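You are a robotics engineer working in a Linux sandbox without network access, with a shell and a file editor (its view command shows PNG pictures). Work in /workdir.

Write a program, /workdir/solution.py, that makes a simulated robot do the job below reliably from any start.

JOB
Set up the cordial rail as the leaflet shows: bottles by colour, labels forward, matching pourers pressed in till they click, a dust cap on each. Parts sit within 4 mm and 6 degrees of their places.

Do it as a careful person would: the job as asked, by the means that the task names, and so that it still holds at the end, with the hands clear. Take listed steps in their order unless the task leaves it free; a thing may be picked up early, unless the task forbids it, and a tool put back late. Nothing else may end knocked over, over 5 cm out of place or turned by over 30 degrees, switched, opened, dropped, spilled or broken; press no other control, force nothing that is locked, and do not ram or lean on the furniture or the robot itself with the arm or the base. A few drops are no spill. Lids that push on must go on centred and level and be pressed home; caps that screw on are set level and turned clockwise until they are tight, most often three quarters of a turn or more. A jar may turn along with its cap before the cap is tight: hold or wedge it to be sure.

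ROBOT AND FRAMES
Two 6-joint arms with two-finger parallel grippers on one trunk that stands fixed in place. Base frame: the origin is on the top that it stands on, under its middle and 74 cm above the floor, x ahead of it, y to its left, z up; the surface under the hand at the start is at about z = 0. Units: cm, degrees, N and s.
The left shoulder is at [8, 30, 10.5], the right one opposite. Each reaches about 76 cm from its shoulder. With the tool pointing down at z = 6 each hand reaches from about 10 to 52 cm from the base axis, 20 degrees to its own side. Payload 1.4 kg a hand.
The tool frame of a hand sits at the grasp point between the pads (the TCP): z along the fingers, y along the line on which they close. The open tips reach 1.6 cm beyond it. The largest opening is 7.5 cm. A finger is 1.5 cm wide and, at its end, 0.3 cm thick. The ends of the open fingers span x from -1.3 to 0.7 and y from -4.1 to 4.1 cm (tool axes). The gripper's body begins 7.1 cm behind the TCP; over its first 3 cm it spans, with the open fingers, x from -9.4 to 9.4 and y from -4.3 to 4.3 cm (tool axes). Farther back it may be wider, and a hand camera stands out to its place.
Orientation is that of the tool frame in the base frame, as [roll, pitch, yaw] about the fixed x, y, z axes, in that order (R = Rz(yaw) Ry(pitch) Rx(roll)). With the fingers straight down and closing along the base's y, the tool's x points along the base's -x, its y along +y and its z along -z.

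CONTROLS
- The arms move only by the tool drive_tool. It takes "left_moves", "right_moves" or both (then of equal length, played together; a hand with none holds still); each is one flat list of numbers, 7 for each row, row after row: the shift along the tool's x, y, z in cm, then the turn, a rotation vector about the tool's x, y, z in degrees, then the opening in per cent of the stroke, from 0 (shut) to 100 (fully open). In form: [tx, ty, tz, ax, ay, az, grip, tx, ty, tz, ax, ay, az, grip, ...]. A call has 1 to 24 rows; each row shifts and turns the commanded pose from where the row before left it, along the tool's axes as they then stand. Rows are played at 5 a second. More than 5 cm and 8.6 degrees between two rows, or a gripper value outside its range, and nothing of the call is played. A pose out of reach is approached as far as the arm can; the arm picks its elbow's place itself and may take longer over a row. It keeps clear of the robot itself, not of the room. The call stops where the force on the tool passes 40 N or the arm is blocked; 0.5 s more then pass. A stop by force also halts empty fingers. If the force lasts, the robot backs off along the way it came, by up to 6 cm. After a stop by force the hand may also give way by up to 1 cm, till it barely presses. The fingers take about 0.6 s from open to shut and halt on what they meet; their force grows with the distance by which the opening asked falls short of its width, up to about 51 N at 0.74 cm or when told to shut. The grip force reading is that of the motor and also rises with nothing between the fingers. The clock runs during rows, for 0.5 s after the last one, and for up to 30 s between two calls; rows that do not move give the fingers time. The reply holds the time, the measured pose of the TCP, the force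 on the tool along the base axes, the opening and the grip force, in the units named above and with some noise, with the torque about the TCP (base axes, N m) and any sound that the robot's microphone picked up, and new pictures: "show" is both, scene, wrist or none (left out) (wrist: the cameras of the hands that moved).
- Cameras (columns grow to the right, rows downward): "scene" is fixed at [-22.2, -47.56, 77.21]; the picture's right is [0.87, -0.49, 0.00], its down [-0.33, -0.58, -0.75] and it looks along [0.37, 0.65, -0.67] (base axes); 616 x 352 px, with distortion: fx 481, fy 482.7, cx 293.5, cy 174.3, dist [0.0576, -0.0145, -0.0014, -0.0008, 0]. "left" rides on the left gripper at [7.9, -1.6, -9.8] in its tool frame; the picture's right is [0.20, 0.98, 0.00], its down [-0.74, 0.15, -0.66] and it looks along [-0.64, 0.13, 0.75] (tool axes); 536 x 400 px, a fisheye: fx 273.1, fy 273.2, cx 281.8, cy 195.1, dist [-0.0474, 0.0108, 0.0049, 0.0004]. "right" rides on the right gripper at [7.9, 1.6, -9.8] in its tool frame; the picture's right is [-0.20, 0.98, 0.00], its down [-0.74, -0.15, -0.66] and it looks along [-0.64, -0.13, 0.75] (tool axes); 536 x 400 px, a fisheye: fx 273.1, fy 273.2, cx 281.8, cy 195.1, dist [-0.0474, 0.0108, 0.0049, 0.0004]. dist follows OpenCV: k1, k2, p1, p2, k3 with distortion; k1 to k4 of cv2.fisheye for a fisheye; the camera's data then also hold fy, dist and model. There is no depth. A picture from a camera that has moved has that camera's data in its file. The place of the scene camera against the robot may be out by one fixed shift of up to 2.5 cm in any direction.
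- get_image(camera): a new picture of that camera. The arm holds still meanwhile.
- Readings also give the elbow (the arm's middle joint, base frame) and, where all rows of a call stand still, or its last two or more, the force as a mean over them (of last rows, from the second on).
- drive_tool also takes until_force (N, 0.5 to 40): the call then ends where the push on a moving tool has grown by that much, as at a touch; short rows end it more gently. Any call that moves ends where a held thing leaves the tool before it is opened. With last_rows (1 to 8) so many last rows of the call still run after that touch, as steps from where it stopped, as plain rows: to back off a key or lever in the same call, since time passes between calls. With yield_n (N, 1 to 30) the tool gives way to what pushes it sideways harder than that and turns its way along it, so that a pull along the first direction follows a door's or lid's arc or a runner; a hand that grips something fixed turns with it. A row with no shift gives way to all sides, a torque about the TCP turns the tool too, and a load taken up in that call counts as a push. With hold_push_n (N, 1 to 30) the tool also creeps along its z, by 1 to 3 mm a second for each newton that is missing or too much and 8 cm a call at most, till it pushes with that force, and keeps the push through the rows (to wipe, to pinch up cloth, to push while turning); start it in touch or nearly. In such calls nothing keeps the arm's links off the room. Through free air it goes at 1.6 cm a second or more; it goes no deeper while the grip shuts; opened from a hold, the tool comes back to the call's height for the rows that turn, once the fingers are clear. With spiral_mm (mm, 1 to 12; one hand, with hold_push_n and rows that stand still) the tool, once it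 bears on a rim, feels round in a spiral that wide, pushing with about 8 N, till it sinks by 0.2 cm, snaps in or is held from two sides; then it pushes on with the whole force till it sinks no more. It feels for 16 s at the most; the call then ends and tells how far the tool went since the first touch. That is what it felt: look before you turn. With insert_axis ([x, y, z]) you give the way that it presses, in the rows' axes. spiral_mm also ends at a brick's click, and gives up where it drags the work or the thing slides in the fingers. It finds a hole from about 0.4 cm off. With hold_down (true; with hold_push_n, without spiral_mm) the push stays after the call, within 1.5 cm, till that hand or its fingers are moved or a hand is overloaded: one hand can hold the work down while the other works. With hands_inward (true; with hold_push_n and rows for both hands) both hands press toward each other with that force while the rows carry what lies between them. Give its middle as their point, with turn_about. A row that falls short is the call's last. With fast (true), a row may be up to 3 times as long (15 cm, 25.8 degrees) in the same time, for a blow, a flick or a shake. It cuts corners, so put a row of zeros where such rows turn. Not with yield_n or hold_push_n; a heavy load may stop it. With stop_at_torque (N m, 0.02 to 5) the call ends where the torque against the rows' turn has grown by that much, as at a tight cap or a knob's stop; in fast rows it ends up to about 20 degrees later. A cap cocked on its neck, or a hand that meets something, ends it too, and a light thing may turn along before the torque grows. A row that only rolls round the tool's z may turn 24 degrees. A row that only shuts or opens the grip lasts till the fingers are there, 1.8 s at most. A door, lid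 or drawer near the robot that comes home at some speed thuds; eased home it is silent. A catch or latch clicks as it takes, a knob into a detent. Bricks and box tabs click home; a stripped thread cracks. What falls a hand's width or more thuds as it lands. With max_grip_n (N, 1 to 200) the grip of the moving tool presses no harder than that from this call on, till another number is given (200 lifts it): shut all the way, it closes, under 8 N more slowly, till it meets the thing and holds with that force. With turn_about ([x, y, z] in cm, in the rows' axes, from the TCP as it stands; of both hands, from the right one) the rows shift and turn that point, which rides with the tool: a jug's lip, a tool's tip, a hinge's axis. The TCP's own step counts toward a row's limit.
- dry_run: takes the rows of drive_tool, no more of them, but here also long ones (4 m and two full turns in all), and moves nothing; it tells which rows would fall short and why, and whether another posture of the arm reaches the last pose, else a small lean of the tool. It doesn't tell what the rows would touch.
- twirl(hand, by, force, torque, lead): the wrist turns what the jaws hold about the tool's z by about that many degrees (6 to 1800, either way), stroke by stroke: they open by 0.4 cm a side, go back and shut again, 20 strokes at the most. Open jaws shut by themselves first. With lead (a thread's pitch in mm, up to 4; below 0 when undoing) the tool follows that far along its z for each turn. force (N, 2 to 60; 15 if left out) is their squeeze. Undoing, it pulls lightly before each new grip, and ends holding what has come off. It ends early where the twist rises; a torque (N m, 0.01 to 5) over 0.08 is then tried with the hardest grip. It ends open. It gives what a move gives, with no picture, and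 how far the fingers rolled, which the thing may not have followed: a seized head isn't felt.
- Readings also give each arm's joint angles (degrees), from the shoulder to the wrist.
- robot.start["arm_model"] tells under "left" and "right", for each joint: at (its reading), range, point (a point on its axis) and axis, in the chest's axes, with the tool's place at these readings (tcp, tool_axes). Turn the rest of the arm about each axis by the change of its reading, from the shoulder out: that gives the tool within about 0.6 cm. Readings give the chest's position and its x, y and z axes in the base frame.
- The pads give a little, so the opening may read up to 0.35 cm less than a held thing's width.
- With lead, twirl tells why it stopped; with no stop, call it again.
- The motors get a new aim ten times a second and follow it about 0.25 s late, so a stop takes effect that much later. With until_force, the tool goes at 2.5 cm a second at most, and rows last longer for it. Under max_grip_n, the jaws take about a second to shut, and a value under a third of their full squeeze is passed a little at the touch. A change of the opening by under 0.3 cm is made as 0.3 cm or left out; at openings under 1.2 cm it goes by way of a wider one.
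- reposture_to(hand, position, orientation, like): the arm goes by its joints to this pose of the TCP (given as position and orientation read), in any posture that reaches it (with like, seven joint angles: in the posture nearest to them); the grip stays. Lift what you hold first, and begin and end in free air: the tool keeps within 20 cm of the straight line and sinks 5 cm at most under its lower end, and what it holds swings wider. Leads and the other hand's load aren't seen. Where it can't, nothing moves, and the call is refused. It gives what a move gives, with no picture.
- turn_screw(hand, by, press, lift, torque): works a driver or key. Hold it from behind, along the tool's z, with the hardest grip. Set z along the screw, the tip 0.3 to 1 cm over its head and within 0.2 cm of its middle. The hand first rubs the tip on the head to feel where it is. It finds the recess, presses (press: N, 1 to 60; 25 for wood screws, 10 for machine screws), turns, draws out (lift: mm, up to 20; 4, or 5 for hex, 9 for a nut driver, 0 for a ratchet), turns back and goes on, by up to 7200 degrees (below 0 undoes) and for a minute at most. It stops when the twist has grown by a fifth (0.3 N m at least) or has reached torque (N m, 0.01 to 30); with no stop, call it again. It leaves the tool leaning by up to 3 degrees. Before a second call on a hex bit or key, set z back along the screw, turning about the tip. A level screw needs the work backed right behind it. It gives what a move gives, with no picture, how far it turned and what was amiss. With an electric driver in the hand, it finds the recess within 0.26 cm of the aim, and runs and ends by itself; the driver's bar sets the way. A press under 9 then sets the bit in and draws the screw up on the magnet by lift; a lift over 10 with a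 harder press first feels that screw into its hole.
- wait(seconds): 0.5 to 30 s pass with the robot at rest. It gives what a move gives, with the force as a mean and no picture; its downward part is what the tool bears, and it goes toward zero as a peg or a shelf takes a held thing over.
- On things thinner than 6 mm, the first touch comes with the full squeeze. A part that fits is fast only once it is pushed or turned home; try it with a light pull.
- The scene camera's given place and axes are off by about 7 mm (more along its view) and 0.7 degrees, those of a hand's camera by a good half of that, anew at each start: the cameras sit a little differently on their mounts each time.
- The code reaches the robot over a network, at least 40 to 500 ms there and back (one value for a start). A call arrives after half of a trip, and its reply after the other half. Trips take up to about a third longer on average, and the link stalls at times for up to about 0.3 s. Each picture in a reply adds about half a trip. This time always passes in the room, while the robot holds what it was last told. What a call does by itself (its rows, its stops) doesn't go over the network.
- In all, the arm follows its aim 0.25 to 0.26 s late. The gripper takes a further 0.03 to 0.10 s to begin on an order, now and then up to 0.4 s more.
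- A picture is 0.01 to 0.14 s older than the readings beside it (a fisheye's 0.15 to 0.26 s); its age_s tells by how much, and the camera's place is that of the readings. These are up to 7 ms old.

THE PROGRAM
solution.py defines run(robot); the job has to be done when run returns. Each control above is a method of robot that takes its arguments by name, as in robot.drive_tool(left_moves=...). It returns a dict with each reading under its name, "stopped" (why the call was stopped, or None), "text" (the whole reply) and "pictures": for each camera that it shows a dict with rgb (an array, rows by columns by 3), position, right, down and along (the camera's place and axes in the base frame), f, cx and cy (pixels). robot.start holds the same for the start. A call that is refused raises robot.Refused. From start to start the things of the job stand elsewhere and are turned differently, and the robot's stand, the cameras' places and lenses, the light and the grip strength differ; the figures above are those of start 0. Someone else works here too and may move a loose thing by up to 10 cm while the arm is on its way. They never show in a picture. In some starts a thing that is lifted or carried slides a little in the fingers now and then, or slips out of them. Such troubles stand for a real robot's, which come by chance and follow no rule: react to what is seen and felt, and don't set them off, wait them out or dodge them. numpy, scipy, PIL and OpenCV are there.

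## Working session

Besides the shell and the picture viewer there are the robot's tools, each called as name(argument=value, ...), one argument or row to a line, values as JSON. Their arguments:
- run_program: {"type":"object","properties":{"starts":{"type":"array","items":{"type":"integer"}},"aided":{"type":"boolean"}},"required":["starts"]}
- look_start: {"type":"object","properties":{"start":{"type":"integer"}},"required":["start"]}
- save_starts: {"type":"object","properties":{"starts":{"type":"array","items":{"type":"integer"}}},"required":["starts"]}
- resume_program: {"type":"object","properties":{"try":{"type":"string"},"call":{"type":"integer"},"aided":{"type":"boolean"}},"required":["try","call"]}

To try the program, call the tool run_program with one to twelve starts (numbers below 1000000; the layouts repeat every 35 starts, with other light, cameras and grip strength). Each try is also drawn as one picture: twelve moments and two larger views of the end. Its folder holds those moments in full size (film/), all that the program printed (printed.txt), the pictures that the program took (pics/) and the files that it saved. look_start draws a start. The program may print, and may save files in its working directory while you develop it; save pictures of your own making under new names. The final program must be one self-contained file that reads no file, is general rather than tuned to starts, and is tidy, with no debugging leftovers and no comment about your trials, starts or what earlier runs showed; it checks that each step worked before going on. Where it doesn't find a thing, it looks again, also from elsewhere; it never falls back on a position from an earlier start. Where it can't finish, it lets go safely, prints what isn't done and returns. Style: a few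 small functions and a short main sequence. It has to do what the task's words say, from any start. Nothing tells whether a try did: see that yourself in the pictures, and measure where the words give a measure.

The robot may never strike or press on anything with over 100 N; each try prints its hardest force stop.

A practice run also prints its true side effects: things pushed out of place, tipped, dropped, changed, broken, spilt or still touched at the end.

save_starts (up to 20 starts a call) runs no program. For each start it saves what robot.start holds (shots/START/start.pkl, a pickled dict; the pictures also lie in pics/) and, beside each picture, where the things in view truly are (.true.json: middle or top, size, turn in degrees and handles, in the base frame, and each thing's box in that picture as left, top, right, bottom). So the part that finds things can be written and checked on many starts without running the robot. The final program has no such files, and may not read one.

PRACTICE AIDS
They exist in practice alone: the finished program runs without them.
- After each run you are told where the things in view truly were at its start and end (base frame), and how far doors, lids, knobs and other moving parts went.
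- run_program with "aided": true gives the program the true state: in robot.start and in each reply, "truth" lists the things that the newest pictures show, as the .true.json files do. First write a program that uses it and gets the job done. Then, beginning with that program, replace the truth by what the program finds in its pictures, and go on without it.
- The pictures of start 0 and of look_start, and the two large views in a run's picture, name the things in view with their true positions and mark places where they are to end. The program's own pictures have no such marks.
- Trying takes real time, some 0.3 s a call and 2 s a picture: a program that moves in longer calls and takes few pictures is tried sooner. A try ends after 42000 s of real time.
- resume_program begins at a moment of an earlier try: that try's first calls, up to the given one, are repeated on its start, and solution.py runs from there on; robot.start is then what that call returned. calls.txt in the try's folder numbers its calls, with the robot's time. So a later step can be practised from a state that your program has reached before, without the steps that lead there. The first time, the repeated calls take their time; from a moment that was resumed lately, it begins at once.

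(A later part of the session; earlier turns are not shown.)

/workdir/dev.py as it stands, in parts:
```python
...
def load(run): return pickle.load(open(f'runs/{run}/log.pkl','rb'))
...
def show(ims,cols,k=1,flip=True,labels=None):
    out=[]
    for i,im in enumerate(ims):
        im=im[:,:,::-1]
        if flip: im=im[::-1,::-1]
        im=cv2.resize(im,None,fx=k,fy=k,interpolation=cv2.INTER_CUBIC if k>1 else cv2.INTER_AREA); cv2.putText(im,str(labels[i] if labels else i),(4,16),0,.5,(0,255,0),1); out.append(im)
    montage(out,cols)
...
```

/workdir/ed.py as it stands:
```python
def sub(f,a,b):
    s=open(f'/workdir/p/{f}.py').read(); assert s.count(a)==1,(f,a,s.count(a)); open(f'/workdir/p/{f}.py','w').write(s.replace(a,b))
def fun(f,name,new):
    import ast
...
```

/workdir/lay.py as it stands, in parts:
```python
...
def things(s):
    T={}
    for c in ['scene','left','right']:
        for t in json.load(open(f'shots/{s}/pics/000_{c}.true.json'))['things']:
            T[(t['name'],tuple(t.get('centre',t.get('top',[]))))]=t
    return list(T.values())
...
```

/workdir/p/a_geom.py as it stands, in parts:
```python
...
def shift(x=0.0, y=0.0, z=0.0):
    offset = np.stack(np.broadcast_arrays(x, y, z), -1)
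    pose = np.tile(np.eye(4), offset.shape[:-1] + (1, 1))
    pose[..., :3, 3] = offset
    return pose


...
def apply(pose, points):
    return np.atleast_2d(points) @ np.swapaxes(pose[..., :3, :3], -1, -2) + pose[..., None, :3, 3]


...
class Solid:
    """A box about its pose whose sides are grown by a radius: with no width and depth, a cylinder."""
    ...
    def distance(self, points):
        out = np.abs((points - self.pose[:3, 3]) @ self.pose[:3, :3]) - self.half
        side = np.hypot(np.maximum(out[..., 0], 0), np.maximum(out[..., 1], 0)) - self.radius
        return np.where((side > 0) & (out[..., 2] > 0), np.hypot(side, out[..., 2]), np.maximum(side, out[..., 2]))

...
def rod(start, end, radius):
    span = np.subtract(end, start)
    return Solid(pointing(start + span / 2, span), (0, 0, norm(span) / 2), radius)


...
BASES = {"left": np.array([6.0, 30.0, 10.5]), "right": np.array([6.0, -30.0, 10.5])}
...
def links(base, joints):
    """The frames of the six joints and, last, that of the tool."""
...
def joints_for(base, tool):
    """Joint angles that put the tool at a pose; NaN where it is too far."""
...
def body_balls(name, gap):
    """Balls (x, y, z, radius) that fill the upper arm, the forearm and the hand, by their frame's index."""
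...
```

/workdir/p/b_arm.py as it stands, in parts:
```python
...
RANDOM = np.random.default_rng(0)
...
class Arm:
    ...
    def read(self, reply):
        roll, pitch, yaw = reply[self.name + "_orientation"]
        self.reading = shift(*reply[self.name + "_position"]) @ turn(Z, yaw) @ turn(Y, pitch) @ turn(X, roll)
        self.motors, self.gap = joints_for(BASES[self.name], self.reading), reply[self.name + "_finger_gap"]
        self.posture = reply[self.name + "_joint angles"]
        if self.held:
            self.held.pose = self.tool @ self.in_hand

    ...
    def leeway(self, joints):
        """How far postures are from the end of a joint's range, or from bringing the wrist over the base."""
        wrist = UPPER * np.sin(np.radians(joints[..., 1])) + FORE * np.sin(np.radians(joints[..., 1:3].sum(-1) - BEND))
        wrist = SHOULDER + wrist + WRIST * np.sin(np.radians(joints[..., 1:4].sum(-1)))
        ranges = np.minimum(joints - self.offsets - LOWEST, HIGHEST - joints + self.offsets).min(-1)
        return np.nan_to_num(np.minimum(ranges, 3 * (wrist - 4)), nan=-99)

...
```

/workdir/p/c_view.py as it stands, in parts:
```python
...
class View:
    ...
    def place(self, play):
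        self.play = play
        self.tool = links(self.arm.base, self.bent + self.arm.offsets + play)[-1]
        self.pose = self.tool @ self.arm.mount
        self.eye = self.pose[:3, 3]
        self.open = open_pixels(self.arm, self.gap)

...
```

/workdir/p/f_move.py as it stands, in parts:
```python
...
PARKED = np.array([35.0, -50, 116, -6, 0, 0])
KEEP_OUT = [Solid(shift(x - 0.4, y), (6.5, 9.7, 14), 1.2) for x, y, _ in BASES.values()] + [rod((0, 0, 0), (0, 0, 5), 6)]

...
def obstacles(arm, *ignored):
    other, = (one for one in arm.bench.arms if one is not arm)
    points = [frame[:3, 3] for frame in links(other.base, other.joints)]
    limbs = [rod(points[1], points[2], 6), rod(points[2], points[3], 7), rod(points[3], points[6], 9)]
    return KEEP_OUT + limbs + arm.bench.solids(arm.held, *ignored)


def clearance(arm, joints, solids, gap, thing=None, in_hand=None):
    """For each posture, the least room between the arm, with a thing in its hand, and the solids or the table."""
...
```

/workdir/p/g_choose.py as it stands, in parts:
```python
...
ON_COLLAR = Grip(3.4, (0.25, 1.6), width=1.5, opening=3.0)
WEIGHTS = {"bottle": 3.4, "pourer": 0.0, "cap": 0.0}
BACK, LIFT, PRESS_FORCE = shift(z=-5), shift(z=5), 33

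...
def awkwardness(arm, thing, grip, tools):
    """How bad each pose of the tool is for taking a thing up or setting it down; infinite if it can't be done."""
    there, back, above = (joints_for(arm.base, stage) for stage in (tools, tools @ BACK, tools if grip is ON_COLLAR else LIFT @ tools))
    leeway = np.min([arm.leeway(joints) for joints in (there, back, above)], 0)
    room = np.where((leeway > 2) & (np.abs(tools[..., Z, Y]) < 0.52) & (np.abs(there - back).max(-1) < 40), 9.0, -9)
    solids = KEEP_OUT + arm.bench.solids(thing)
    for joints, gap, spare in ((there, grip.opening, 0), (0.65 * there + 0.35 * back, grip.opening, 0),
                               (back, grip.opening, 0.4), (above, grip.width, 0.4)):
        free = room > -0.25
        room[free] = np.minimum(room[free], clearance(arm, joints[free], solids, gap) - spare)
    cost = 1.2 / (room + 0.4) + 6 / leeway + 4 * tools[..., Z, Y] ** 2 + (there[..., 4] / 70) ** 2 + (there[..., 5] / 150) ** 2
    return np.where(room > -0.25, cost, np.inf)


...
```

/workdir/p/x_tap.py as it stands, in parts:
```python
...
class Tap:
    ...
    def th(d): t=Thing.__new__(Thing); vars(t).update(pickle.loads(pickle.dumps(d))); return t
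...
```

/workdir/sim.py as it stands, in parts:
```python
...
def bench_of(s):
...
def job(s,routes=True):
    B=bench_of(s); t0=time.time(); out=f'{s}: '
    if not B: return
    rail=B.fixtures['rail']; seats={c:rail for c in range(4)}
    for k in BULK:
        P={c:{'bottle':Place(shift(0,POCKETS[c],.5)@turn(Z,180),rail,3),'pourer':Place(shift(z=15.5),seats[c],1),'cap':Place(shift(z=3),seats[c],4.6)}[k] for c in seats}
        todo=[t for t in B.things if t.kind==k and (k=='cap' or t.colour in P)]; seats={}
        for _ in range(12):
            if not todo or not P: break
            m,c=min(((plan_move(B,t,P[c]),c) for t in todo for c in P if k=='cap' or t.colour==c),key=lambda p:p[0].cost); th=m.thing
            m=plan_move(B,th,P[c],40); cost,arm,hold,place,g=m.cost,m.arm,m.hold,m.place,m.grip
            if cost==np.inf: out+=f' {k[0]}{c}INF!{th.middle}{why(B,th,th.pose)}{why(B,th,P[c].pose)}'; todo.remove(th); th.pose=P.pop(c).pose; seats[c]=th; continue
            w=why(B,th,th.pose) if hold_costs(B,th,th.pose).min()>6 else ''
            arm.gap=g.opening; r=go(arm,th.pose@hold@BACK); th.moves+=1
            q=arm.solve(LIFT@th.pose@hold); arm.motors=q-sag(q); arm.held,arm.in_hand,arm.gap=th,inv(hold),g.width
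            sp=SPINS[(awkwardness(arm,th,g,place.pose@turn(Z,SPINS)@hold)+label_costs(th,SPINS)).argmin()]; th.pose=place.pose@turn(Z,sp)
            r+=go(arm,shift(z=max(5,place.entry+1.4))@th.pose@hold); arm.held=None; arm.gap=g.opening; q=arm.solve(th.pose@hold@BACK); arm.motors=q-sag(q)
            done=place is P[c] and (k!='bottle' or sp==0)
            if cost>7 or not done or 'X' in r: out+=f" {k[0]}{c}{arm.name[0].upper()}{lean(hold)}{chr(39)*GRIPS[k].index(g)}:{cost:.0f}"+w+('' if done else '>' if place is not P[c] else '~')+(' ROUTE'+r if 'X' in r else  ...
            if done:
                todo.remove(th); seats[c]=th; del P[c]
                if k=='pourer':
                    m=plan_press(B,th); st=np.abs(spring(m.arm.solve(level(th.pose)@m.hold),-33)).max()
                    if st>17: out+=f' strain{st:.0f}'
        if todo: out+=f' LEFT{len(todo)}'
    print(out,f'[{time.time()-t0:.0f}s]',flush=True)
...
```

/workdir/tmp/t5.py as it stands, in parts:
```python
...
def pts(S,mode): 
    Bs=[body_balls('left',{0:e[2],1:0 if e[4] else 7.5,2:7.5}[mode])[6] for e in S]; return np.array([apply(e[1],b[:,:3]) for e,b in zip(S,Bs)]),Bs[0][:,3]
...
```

```bash
cd /workdir && cat > tmp/t6.py <<'EOF'
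exec(open('/workdir/tmp/t5.py').read().split("def pts")[0])
def sd(C,c,h): o=np.abs(C-c)-h; return norm(o.clip(0),axis=-1)+o.max(-1).clip(None,0)
S=[e for e in E if e[0] and not e[3]]; T=np.array([shift(y=-30 if e[0]==1 else 30)@e[1] for e in S])
def F(p,arg=False):
    H=p[8:].reshape(-1,4); C=apply(T,H[:,:3]); d=np.minimum(sd(C,(p[0],0,0),p[1:4]),sd(C,(p[4],0,0),p[5:8]))-H[:,3]; return d.argmin(1) if arg else d.min(1)
p0=np.array([6,4,10,2,6,4,4,10, 0,3,0,3, 0,-3,0,3, 8,-1.6,-10,4, -4,3,-7,5, -4,-3,-7,5,0,3,-6,4,0,-3,-6,4.]); res=[]
for k in range(24):
    s=least_squares(lambda p:np.r_[F(p),(p-p0)*.02,(p[1]-3.8)*3],p0+RANDOM.normal(size=len(p0))*1.5,loss='soft_l1',f_scale=.2,max_nfev=80); res.append((s.cost,s.x))
for c,x in sorted(res,key=lambda r:r[0])[:3]: print(round(c,1),x[:8],x[8:].reshape(-1,4).round(1).tolist(),np.bincount(F(x,1)),np.percentile(F(x),[1,10,50,90,99]))
EOF
OMP_NUM_THREADS=1 python3 tmp/t6.py
```

```text
1091
40.0 [ 5.88  3.83 15.52 12.34  9.85  3.75 10.48 15.93] [[3.5, 1.3, 0.3, -2.9], [-2.1, -3.9, -1.2, -2.5], [10.2, -1.9, -10.7, -2.0], [-3.3, 7.7, 1.6, -2.8], [-8.4, -1.8, -10.4, 1.1], [1.2, 2.7, -8.2, -1.2], [3.1, -7.9, -2.1, -2.8]] [ 80  68  25 106  61  39 120] [-1.51 -0.76 -0.01  0.98  2.57]
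44.1 [ 5.53  5.38 16.95 -4.95  8.53 -4.81  2.81 15.58] [[-0.3, 2.3, 6.6, 5.8], [5.2, -5.5, -0.7, 5.9], [15.9, -3.2, -7.3, 7.0], [-5.0, 4.2, -6.0, 8.9], [-4.5, -1.6, -8.7, 11.0], [4.5, 7.8, 2.4, 5.9], [1.9, -9.6, -7.1, 5.4]] [126  93  31  62  55  85  47] [-1.63 -0.66 -0.02  1.26  2.52]
52.4 [ 8.6   3.79 16.59 13.18  5.92  8.41  8.92 17.4 ] [[-0.4, 1.8, -3.9, -2.1], [2.8, -1.0, 0.8, -2.8], [9.5, -3.9, -7.5, -2.4], [2.2, 7.9, -4.9, -4.4], [-8.8, -5.6, -4.9, -2.9], [-2.4, 4.1, -8.5, -1.1], [-1.9, -5.2, -4.3, -2.2]] [ 75  87  60  59  29  62 127] [-2.07 -1.14 -0.01  1.13  2.25]
```

```bash
cd /workdir && cat > tmp/t7.py <<'EOF'
exec(open('/workdir/tmp/t5.py').read().split("def pts")[0])
ims=[]; k=6
for g,c in ((1,(6,30)),(2,(6,-30)),(0,(0,0))):
  for z in (2,5,8,11,14,18):
    im=np.zeros((240,240,3),np.uint8)
    for e in E:
        if e[0]!=g: continue
        b=body_balls('left',0 if e[4] else 7.5)[6]; C=apply(e[1],b[:,:3])
        for p,r in zip(C,b[:,3]):
            dz=max(0,abs(p[2]-z)-.7)
            if dz<r: cv2.circle(im,(int(120-k*(p[1]-c[1])),int(120-k*(p[0]-c[0]))),int(k*np.sqrt(r*r-dz*dz)+.5),(255,255,255),-1)
    for d in (5,10,15): cv2.rectangle(im,(120-k*d,120-k*d),(120+k*d,120+k*d),(255,0,0))
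    ims.append(im)
show(ims,6,flip=False,labels=[2,5,8,11,14,18]*3)
EOF
OMP_NUM_THREADS=1 python3 tmp/t7.py
```

```text
1091
```

View /workdir/tmp/m.png

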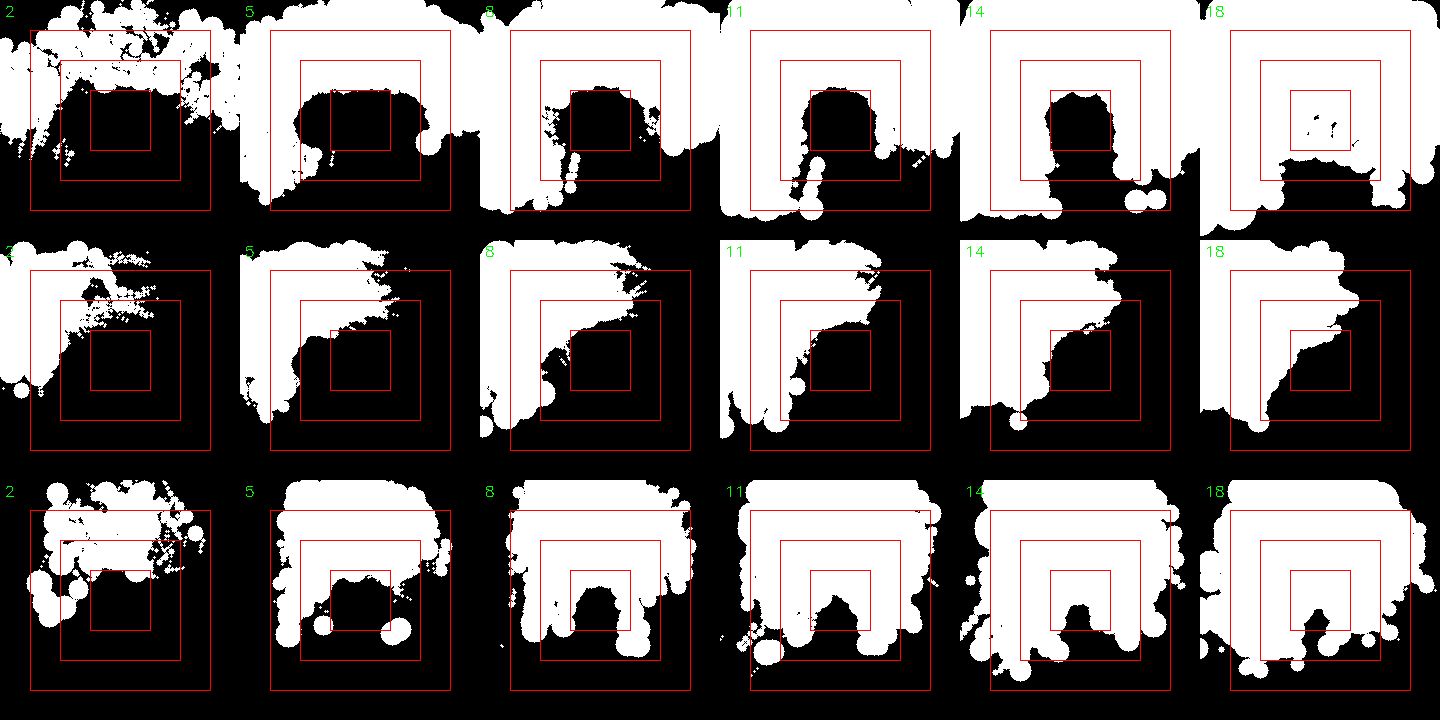

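```bash
cd /workdir && cat > tmp/t6.py <<'EOF'
exec(open('/workdir/tmp/t5.py').read().split("def go")[0])
def sd(C,c,h): o=np.abs(C-c)-h; return norm(o.clip(0),axis=-1)+o.max(-1).clip(None,0)
for g,y in ((1,30),(2,-30)):
  S=[e for e in E if e[0]==g]
  for mode in (0,1,2):
    C,R=pts(S,mode)
    d=np.array([(sd(C,(6,y,0),(3.8,10.2,6.4))-R).min(1),(rod((6,y,0),(6,y,15),4.5).distance(C)-R).min(1),(rod(P[1],P[2],4.2).distance(C)-R).min(1)]); w=d.argmin(0); d=d.min(0)
    print(g,mode,[(int((w==k).sum()),np.percentile(d[w==k],[5,50,90,98]).round(1).tolist()) for k in range(3) if (w==k).any()])
EOF
OMP_NUM_THREADS=1 python3 tmp/t6.py
```

```text
1091
1 0 [(186, [-1.0, 1.0, 3.3, 3.9]), (160, [0.0, 2.0, 3.8, 4.1])]
1 1 [(177, [-0.7, 0.3, 1.6, 2.1]), (169, [0.2, 1.4, 2.4, 3.1])]
1 2 [(186, [-2.5, 0.0, 1.4, 2.1]), (160, [-1.1, 1.2, 2.4, 3.0])]
2 0 [(186, [-0.8, 0.8, 3.1, 4.0]), (56, [-1.1, 1.7, 3.9, 4.6]), (69, [-0.8, 1.5, 3.8, 4.8])]
2 1 [(186, [-0.6, 0.4, 1.2, 2.1]), (64, [0.2, 1.0, 1.6, 2.1]), (61, [-0.9, 1.0, 1.9, 4.2])]
2 2 [(189, [-2.1, 0.2, 1.2, 2.3]), (73, [-1.9, 0.5, 1.6, 2.0]), (49, [-1.8, 0.5, 1.5, 1.8])]
```

```bash
cd /workdir && python3 - <<'EOF'
from ed import *
sub('f_move','''KEEP_OUT = [Solid(shift(x - 0.4, y), (6.5, 9.7, 14), 1.2) for x, y, _ in BASES.values()] + [rod((0, 0, 0), (0, 0, 5), 6)]''',
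'''# Where the robot will not let a hand come, to keep clear of its own body.
KEEP_OUT = [rod((0, 0, 0), (0, 0, 5), 5.8)] + [Solid(shift(x, y), half, radius) for x, y, _ in BASES.values()
                                               for half, radius in (((3.8, 10.2, 7.6), 1.6), ((0, 0, 16), 6.8))]''')
sub('g_choose','''WEIGHTS = {"bottle": 3.4, "pourer": 0.0, "cap": 0.0}
BACK, LIFT, PRESS_FORCE = shift(z=-5), shift(z=5), 33''','''LIFTS = {"bottle": shift(z=4.6), "pourer": shift(z=4.0), "cap": shift(z=5.8)}
BACK, BOTTLE_WEIGHT, PRESS_FORCE = shift(z=-5), 3.4, 33''')
sub('g_choose','''    there, back, above = (joints_for(arm.base, stage) for stage in (tools, tools @ BACK, tools if grip is ON_COLLAR else LIFT @ tools))
''','''    stages = tools, tools @ BACK, tools if grip is ON_COLLAR else LIFTS[thing.kind] @ tools
    there, back, above = (joints_for(arm.base, stage) for stage in stages)
''')
s=open('sim.py').read().replace('LIFT@','LIFTS[th.kind]@').replace('shift(z=max(5,place.entry+1.4))','LIFTS[k]'); open('sim.py','w').write(s)
EOF
cat > tmp/rt.py <<'EOF'
exec(open('/workdir/sim.py').read().split("if __name__")[0])
for s in map(int,sys.argv[1:]):
    B=bench_of(s); n,m,q,gap,ih,h,P=pickle.load(open(f'tmp/route{s}.pkl','rb')); a=B.arms[n=='right']
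    for t,p in zip(B.things,P): t.pose=p
    a.motors,a.gap,a.in_hand,a.held=m,gap,ih,None if h is None else B.things[h]; L=np.linspace(a.joints,q,24)
    print(s,n,a.joints,q,a.held and a.held.name); print(clearance(a,L,obstacles(a),gap,a.held,ih)); print(a.leeway(L).round()); print(links(a.base,L)[-1][::6,:3,3])
EOF
python3 tmp/rt.py 33
```

```text
33 right [-106.09  -23.78  128.47   68.06  -29.19  -75.36] [67.67 33.26 69.96 51.71 17.05 32.08] cap
[ 3.61  3.09  3.18  3.47  3.74  3.97  4.18  4.86  6.89  7.56  6.31  2.65 -0.15 -1.4  -1.9  -1.9  -1.9  -1.9  -1.9  -1.4  -0.9  -0.12  1.86  3.1 ]
[20. 21. 21. 22. 23. 23. 24. 25. 26. 26. 27. 28. 28. 29. 30. 31. 31. 32. 33. 33. 34. 35. 36. 36.]
[[  5.08 -48.98  10.33]
 [ 19.88 -51.12  12.03]
 [ 37.66 -38.72  12.44]
 [ 42.42 -10.63  11.36]]
```

```bash
cd /workdir && ls && wc -l p/*.py && cat mk.sh && cat ed.py && cat p/a_geom.py p/b_arm.py
```

```text
anch.py
c.py
cal0.py
chk.py
dev.py
dump.py
ed.py
fit2.py
fitk.py
lay.py
mk.sh
mont.py
msgs.py
n.py
ov.py
p
pics
runs
sfm.py
shots
sim.py
solution.py
src
start0
tmp
tools.py
tx.py
v.py
  198 p/a_geom.py
  159 p/b_arm.py
  144 p/c_view.py
  209 p/d_see.py
  173 p/e_find.py
  147 p/f_move.py
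  125 p/g_choose.py
  129 p/h_handle.py
   45 p/i_main.py
   21 p/x_dry.py
   21 p/x_fric.py
   19 p/x_run.py
   19 p/x_survey.py
   47 p/x_tap.py
 1456 total
#!/bin/bash
# mk.sh [run state] -> practice build
cd /workdir; cat p/[a-j]_*.py p/x_tap.py p/${X:-x_run}.py > solution.py
if [ -n "$1" ]; then echo "RESUME=('$1',$2)" >> solution.py; python3 -c "
import pickle;S=pickle.load(open('runs/$1/log.pkl','rb'))[2][$2];print('resume call',S['call'],S['tag'])"; else echo "RESUME=None" >> solution.py; fi
python3 -c "import ast;ast.parse(open('solution.py').read())"
def sub(f,a,b):
    s=open(f'/workdir/p/{f}.py').read(); assert s.count(a)==1,(f,a,s.count(a)); open(f'/workdir/p/{f}.py','w').write(s.replace(a,b))
def fun(f,name,new):
    import ast
    s=open(f'/workdir/p/{f}.py').read(); L=s.split('\n'); N=[n for n in ast.walk(ast.parse(s)) if isinstance(n,(ast.FunctionDef,ast.ClassDef)) and n.name==name]; assert len(N)==1,(name,len(N)); n=N[0]
    a=min([n.lineno]+[d.lineno for d in n.decorator_list]); L[a-1:n.end_lineno]=new.strip('\n').split('\n') if new.strip() else []
    import re; open(f'/workdir/p/{f}.py','w').write(re.sub(r'\n{3,}(    (def|@))',r'\n\n\1',re.sub(r'\n{4,}','\n\n\n','\n'.join(L))))
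"""Sets up the cordial rail: bottles by colour, labels forward, pourers pressed in, a dust cap on each.

Units are cm, degrees and N. Poses are 4 x 4 matrices; most functions also take stacks of them.
"""
from dataclasses import dataclass, field, replace
from functools import lru_cache, partial
from itertools import combinations, permutations, product

import cv2
import numpy as np
from numpy.linalg import inv, norm
from scipy import sparse
from scipy.optimize import least_squares
from scipy.sparse.csgraph import dijkstra
from scipy.spatial.distance import cdist
from scipy.spatial.transform import Rotation

X, Y, Z = 0, 1, 2
UP = np.array([0.0, 0.0, 1.0])


class Setback(Exception):
    """A step did not work out; it may be tried again."""


# ---------------------------------------------------------------- geometry

def shift(x=0.0, y=0.0, z=0.0):
    offset = np.stack(np.broadcast_arrays(x, y, z), -1)
    pose = np.tile(np.eye(4), offset.shape[:-1] + (1, 1))
    pose[..., :3, 3] = offset
    return pose


def turn(axis, angle):
    pose = np.tile(np.eye(4), np.shape(angle) + (1, 1))
    j, k = (axis + 1) % 3, (axis + 2) % 3
    pose[..., j, j] = pose[..., k, k] = np.cos(np.radians(angle))
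    pose[..., k, j] = np.sin(np.radians(angle))
    pose[..., j, k] = -pose[..., k, j]
    return pose


def nudge(step):
    """The pose that a shift and a rotation vector lead to."""
    pose = shift(*np.moveaxis(step[..., :3], -1, 0))
    pose[..., :3, :3] = Rotation.from_rotvec(step[..., 3:], degrees=True).as_matrix()
    return pose


def twist(pose):
    """Shift and rotation vector of a pose: the inverse of nudge."""
    return np.concatenate([pose[..., :3, 3], Rotation.from_matrix(pose[..., :3, :3]).as_rotvec(degrees=True)], -1)


def apply(pose, points):
    return np.atleast_2d(points) @ np.swapaxes(pose[..., :3, :3], -1, -2) + pose[..., None, :3, 3]


def unit(vectors):
    return vectors / (norm(vectors, axis=-1, keepdims=True) + 1e-12)


def angle_of(y, x):
    return np.degrees(np.arctan2(y, x))


def wrap(angle):
    return (angle + 180) % 360 - 180


def level(pose):
    return shift(*pose[:3, 3]) @ turn(Z, angle_of(pose[Y, X], pose[X, X]))


def grid(*axes):
    """All combinations of the given values, one flat array for each axis."""
    return [values.ravel() for values in np.meshgrid(*axes, indexing="ij")]


@dataclass
class Solid:
    """A box about its pose whose sides are grown by a radius: with no width and depth, a cylinder."""
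    pose: np.ndarray
    half: tuple
    radius: float = 0.0

    def distance(self, points):
        out = np.abs((points - self.pose[:3, 3]) @ self.pose[:3, :3]) - self.half
        side = np.hypot(np.maximum(out[..., 0], 0), np.maximum(out[..., 1], 0)) - self.radius
        return np.where((side > 0) & (out[..., 2] > 0), np.hypot(side, out[..., 2]), np.maximum(side, out[..., 2]))

    def hides(self, points, eye):
        """Whether it stands between points and an eye."""
        start, way = (points - self.pose[:3, 3]) @ self.pose[:3, :3], (eye - points) @ self.pose[:3, :3] + 1e-9
        half = (self.half + np.array([1, 1, 0]) * self.radius) * np.sign(way)
        enter, leave = ((-half - start) / way).max(-1).clip(0.01), ((half - start) / way).min(-1).clip(None, 1)
        nearest = np.clip(-(start * way)[..., :2].sum(-1) / (way * way)[..., :2].sum(-1), enter, leave)
        return (enter < leave) & (norm((start + nearest[..., None] * way)[..., :2], axis=-1) < self.radius + norm(self.half[:2]))


def pointing(origin, direction):
    x, y, z = np.moveaxis(direction, -1, 0)
    return shift(*np.moveaxis(origin, -1, 0)) @ turn(Z, angle_of(y, x)) @ turn(Y, angle_of(np.hypot(x, y), z))


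def rod(start, end, radius):
    span = np.subtract(end, start)
    return Solid(pointing(start + span / 2, span), (0, 0, norm(span) / 2), radius)


# ---------------------------------------------------------------- kinematics

BASES = {"left": np.array([6.0, 30.0, 10.5]), "right": np.array([6.0, -30.0, 10.5])}
SHOULDER, UPPER, FORE, WRIST, HAND, CRANK, BEND = 2.0, 26.4, 25.22, 7.4, 16.6, 4.4, 13.76
LOWEST = np.array([-146.0, -86.0, 22.0, -88.0, -80.0, -117.0])
HIGHEST = np.array([170.0, 116.0, 172.0, 88.0, 80.0, 117.0])
JOINT_AXES = (Z, Y, Y, Y, X, Z)
LINK_WEIGHTS = ((1, (0, 0, UPPER / 2), 12.8), (2, (0, 0, FORE / 2), 8.8), (3, (0, 0, WRIST), 4.9), (5, (0.3, 0, 7), 8.8))


def links(base, joints):
    """The frames of the six joints and, last, that of the tool."""
    q = np.moveaxis(joints, -1, 0)
    steps = (shift(*base), shift(SHOULDER), shift(z=UPPER), shift(z=FORE), shift(z=WRIST), np.eye(4))
    frames = [np.eye(4)]
    for step, axis, angle in zip(steps, JOINT_AXES, (q[0], q[1], q[2] - BEND, q[3] + BEND, q[4], q[5])):
        frames.append(frames[-1] @ step @ turn(axis, angle))
    return frames[1:] + [frames[-1] @ shift(CRANK, 0, HAND)]


def joints_for(base, tool):
    """Joint angles that put the tool at a pose; NaN where it is too far."""
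    x, y, z = np.moveaxis(apply(tool, (-CRANK, 0, -HAND))[..., 0, :] - base, -1, 0)
    swing = (angle_of(y, x) + 168) % 360 - 168
    hand = turn(Z, -swing) @ tool
    dip = (np.arctan2(hand[..., 0, 2], hand[..., 2, 2]) + 1) % (2 * np.pi) - 1
    out, up = np.hypot(x, y) - SHOULDER - WRIST * np.sin(dip), z - WRIST * np.cos(dip)
    cosine = (out ** 2 + up ** 2 - UPPER ** 2 - FORE ** 2) / (2 * UPPER * FORE)
    elbow = np.arccos(np.where(np.abs(cosine) < 1, cosine, np.nan))
    lean = np.arctan2(out, up) - np.arctan2(FORE * np.sin(elbow), UPPER + FORE * cosine)
    return np.stack([swing, np.degrees(lean), np.degrees(elbow) + BEND, np.degrees(dip - lean - elbow) - BEND,
                     -np.degrees(np.arcsin(np.clip(hand[..., 1, 2], -1, 1))),
                     angle_of(hand[..., 1, 0], hand[..., 1, 1])], -1)


def torques(frames, point, force):
    """Joint torques (N m) from a force at a point."""
    return np.stack([(np.cross(point - frame[..., :3, 3], force) * frame[..., :3, axis]).sum(-1)
                     for frame, axis in zip(frames, JOINT_AXES)], -1) / 100


def sag(joints, load=0.0):
    """How far the links hang beyond their motors, through play and flex, with a weight in the hand."""
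    frames = links(np.zeros(3), joints)
    torque = sum(torques(frames, apply(frames[link], middle)[..., 0, :], -weight * UP) * (np.arange(6) <= link)
                 for link, middle, weight in LINK_WEIGHTS + ((6, (0, 0, 0), load),))
    play = np.tanh(torque / (1, 0.5, 0.5, 0.1, 0.1, 0.1)) * (0, 0.21, 0.2, 0.27, 0.19, 0.19)
    return play + torque * (0, 0.04, 0.04, 0.17, 0.17, 0.17)


def body_balls(name, gap):
    """Balls (x, y, z, radius) that fill the upper arm, the forearm and the hand, by their frame's index."""
    fingers = [(x, side * (gap / 2 + radius), z, radius) for side in (-1, 1)
               for z, back, front, radius, count in ((1.45, -0.7, 0.45, 0.15, 2), (0.7, -1.25, 0.55, 0.2, 3),
                                                     (-0.2, -1.9, 0.6, 0.28, 3), (-1.4, -2.9, 0.7, 0.45, 3),
                                                     (-2.8, -4.1, 0.75, 0.8, 3), (-4.5, -5.9, 0.8, 1.25, 3),
                                                     (-6.3, -8.7, 0.9, 1.4, 4))
               for x in np.linspace(back + radius, front - radius, count)]
    plate = [(x, y, -8.7, 1.9) for x in (-7.9, -4.2, -0.5) for y in (-2.9, 0, 2.9)]
    side = np.sign(MOUNTS[name][Y, 3])
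    camera = [(8.7, 1.75 * side, -10.7, 2.1), (5, side, -11.2, 1.7), (1.5, 0, -11.2, 1.8)]
    return {1: np.array([(0, 0, z, 4.2) for z in np.linspace(19, UPPER, 3)]),
            2: np.array([(-5 * (1 - z / FORE), 0, z, 4.0) for z in np.linspace(2, FORE, 6)]),
            6: np.array(fingers + plate + camera + [(-CRANK, 0, z, 3.6) for z in (-12, -15.5, -19)])}


# ---------------------------------------------------------------- cameras

MOUNTS = {"left": shift(7.87, -1.45, -9.75) @ turn(Z, 78.35) @ turn(X, -41.07),
          "right": shift(7.99, 1.62, -9.74) @ turn(Z, 101.75) @ turn(X, -41.07)}


def project(lens, points):
    """Pixels of points that are given in the frame of a hand's fisheye camera."""
    off_axis = np.hypot(points[..., 0], points[..., 1]) + 1e-9
    angle = np.arctan2(off_axis, points[..., 2])
    scale = angle * np.polyval([*lens["dist"][::-1], 1], angle ** 2) / off_axis
    return points[..., :2] * scale[..., None] * (lens["f"], lens["fy"]) + (lens["cx"], lens["cy"])


def sight_lines(lens, pixels):
    """Unit vectors through pixels, in the camera's frame."""
    flat = (np.asarray(pixels, float) - (lens["cx"], lens["cy"])) / (lens["f"], lens["fy"])
    bent = angle = norm(flat, axis=-1, keepdims=True) + 1e-9
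    for _ in range(6):
        angle = bent / np.polyval([*lens["dist"][::-1], 1], angle ** 2)
    return np.concatenate([flat / bent * np.sin(angle), np.cos(angle)], -1)


# ---------------------------------------------------------------- driving an arm

FRICTION = np.array([0.45, 0.85, 1.05, 1.0, 0.75, 0.7])
STIFFNESS = np.radians([80, 80, 80, 10, 10, 10])
LEVERS = np.array([0.7, 0.7, 0.6, 0.42, 0.3, 0.15])
STROKE = 7.5
RANDOM = np.random.default_rng(0)


def refined(path, step):
    """A path of postures with more of them in between, about so many cm apart."""
    return np.vstack([np.linspace(a, b, int(norm((b - a) * LEVERS) / step) + 2) for a, b in zip(path, path[1:])])


def paced(path, pace):
    """One posture for each row along a path, easing in and out."""
    path = refined(path, 1.0)
    tools = links(np.zeros(3), path)[-1]
    covered = np.r_[0, np.cumsum(norm(twist(inv(tools[:-1]) @ tools[1:]) * (1, 1, 1, 0.5, 0.5, 0.5), axis=1) + 1e-6)]
    rows = np.arange(1, covered[-1] / pace + 5)
    marks = np.cumsum(np.minimum(rows, rows[::-1]).clip(0, 4))
    return np.transpose([np.interp(marks / marks[-1] * covered[-1], covered, angles) for angles in path.T])


def spring(motors, load):
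    """How far the soft motors have to be aimed beyond their place to bear a load, or to press with a negative one."""
    frames = links(np.zeros(3), motors)
    return torques(frames, frames[-1][..., :3, 3], load * UP) / STIFFNESS


class Arm:
    """One arm. Its motors are what the robot reads; its joints are where the links really stand."""

    def __init__(self, robot, name, bench):
        self.robot, self.name, self.bench, self.lens = robot, name, bench, robot.start["pictures"][name]
        self.heading, self.friction, self.opening, self.load = np.zeros(6), FRICTION, STROKE, 0.0
        self.held = self.in_hand = self.tip_pixels = self.table_colour = None
        self.set_errors(np.zeros(15))
        self.read(robot.start)
        self.first_bent, self.first_position = self.bent, robot.start[name + "_position"]
        self.aim, self.command = self.motors, self.reading

    def set_errors(self, errors):
        """Takes on six joint offsets, the shift and turn of the camera on its mount, and the shift of the base."""
        self.errors, self.offsets = errors, errors[:6]
        self.mount, self.base = MOUNTS[self.name] @ nudge(errors[6:12]), BASES[self.name] + errors[12:]

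    def read(self, reply):
        roll, pitch, yaw = reply[self.name + "_orientation"]
        self.reading = shift(*reply[self.name + "_position"]) @ turn(Z, yaw) @ turn(Y, pitch) @ turn(X, roll)
        self.motors, self.gap = joints_for(BASES[self.name], self.reading), reply[self.name + "_finger_gap"]
        self.posture = reply[self.name + "_joint angles"]
        if self.held:
            self.held.pose = self.tool @ self.in_hand

    @property
    def bent(self):
        return self.motors + sag(self.motors, self.load) - self.heading * (0.16, 0, 0, 0, 0, 0)

    @property
    def joints(self):
        return self.bent + self.offsets

    @property
    def tool(self):
        return links(self.base, self.joints)[-1]

    def leeway(self, joints):
        """How far postures are from the end of a joint's range, or from bringing the wrist over the base."""
        wrist = UPPER * np.sin(np.radians(joints[..., 1])) + FORE * np.sin(np.radians(joints[..., 1:3].sum(-1) - BEND))
        wrist = SHOULDER + wrist + WRIST * np.sin(np.radians(joints[..., 1:4].sum(-1)))
        ranges = np.minimum(joints - self.offsets - LOWEST, HIGHEST - joints + self.offsets).min(-1)
        return np.nan_to_num(np.minimum(ranges, 3 * (wrist - 4)), nan=-99)

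    def solve(self, tools):
        joints = joints_for(self.base, tools)
        if np.min(self.leeway(joints)) < -2:
            raise Setback("a pose is out of reach")
        return joints

    def play(self, aims, **options):
        """Sends motor angles as steps of the tool; tells whether a click was heard."""
        rows, clicked = [], False
        for tool in links(BASES[self.name], np.array(aims))[-1]:
            whole = twist(inv(self.command) @ tool)
            for left in range(int(max(norm(whole[:3]) / 4.8, norm(whole[3:]) / 8.4)) + 1, 0, -1):
                step = np.round(twist(inv(self.command) @ tool) / left, 2)
                self.command = self.command @ nudge(step)
                rows += [*step.tolist(), round(100 * self.opening / STROKE, 1)]
        for first in range(0, len(rows), 7 * 24):
            reply = self.robot.drive_tool(**{self.name + "_moves": rows[first:first + 7 * 24]}, **options)
            self.read(reply)
            clicked |= "click" in reply["text"]
            if reply["stopped"]:
                self.aim, self.command = self.motors, self.reading
                raise Setback(f"the {self.name} arm was stopped: {reply['stopped']}")
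            if "out of reach" in reply["text"]:
                raise Setback(f"the {self.name} arm fell short")
        self.aim = aims[-1]
        return clicked

    def follow(self, path, pace=3.5):
        """Moves through postures, leading each motor by its friction, which it learns on the way."""
        goals = paced(np.vstack([self.joints, path]), pace) - self.offsets
        reached, run, aims = self.motors, np.zeros(6), []
        for goal in goals - sag(goals, self.load):
            moving = np.abs(goal - reached) > np.where(np.sign(goal - reached) == self.heading, 0, 0.2)
            heading = np.where(moving, np.sign(goal - reached), self.heading)
            run = run * (heading == self.heading) + moving * np.abs(goal - reached)
            reached, self.heading = np.where(moving, goal, reached), heading
            aims.append(reached + heading * self.friction + spring(reached, self.load))
        self.play(aims + aims[-1:])
        felt = np.clip(self.lead * self.heading, 0.4 * FRICTION, 1.6 * FRICTION)
        self.friction = np.where(run > 1.5, 0.65 * self.friction + 0.35 * felt, self.friction)

    @property
    def lead(self):
        return self.aim - self.motors - spring(self.motors, self.load)

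    def line_to(self, tool, step):
        whole = twist(inv(self.tool) @ tool)
        count = int(norm(whole * (1, 1, 1, 0.1, 0.1, 0.1)) / step) + 1
        return self.tool @ nudge(np.outer(np.arange(1, count + 1) / count, whole))

    def slide(self, tool):
        self.follow(self.solve(self.line_to(tool, 0.5)), pace=1.0)

    def correct(self, tool):
        """One step toward a pose nearby; no motor leads by much more than its friction, so a touch stays light."""
        step = self.solve(tool) - self.joints
        moving = np.abs(step) * LEVERS > np.where(np.sign(step) == self.heading, 0.01, 0.06)
        lead = np.clip(self.lead * np.sign(step), 0.75 * self.friction, 2 * self.friction) * np.sign(step)
        self.heading = np.where(moving, np.sign(step), self.heading)
        self.play(self.aim + np.outer((0.6, 1, 1), moving * (step + lead - self.lead)))

    def settle(self, tool, tolerance=0.1, tries=8):
        for _ in range(tries):
            miss = np.r_[(self.tool - tool)[:3, 3] * (1, 1, 0.5), 0.08 * twist(inv(tool) @ self.tool)[3:]]
            if norm(miss) > tolerance:
                self.correct(tool)

    def bear(self, load):
        """Eases over to bearing another load; tells whether a click was heard."""
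        change, self.load = load - self.load, load
        return self.play(np.linspace(self.aim, self.aim + spring(self.motors, change), int(abs(change) / 1.5) + 3)[1:])

    def grip(self, opening, force=200):
        self.opening = min(opening, STROKE)
        self.play([self.aim] * 4, max_grip_n=force)

    def take_command(self):
        """Makes sure of the commanded pose, which rows only move by steps that the robot may cut short."""
        command = links(BASES[self.name], self.aim)[-1]
        angles = Rotation.from_matrix(command[:3, :3]).as_euler("xyz", degrees=True)
        self.read(self.robot.reposture_to(hand=self.name, position=command[:3, 3].tolist(),
                                          orientation=angles.tolist(), like=self.posture))
        self.command = command
```

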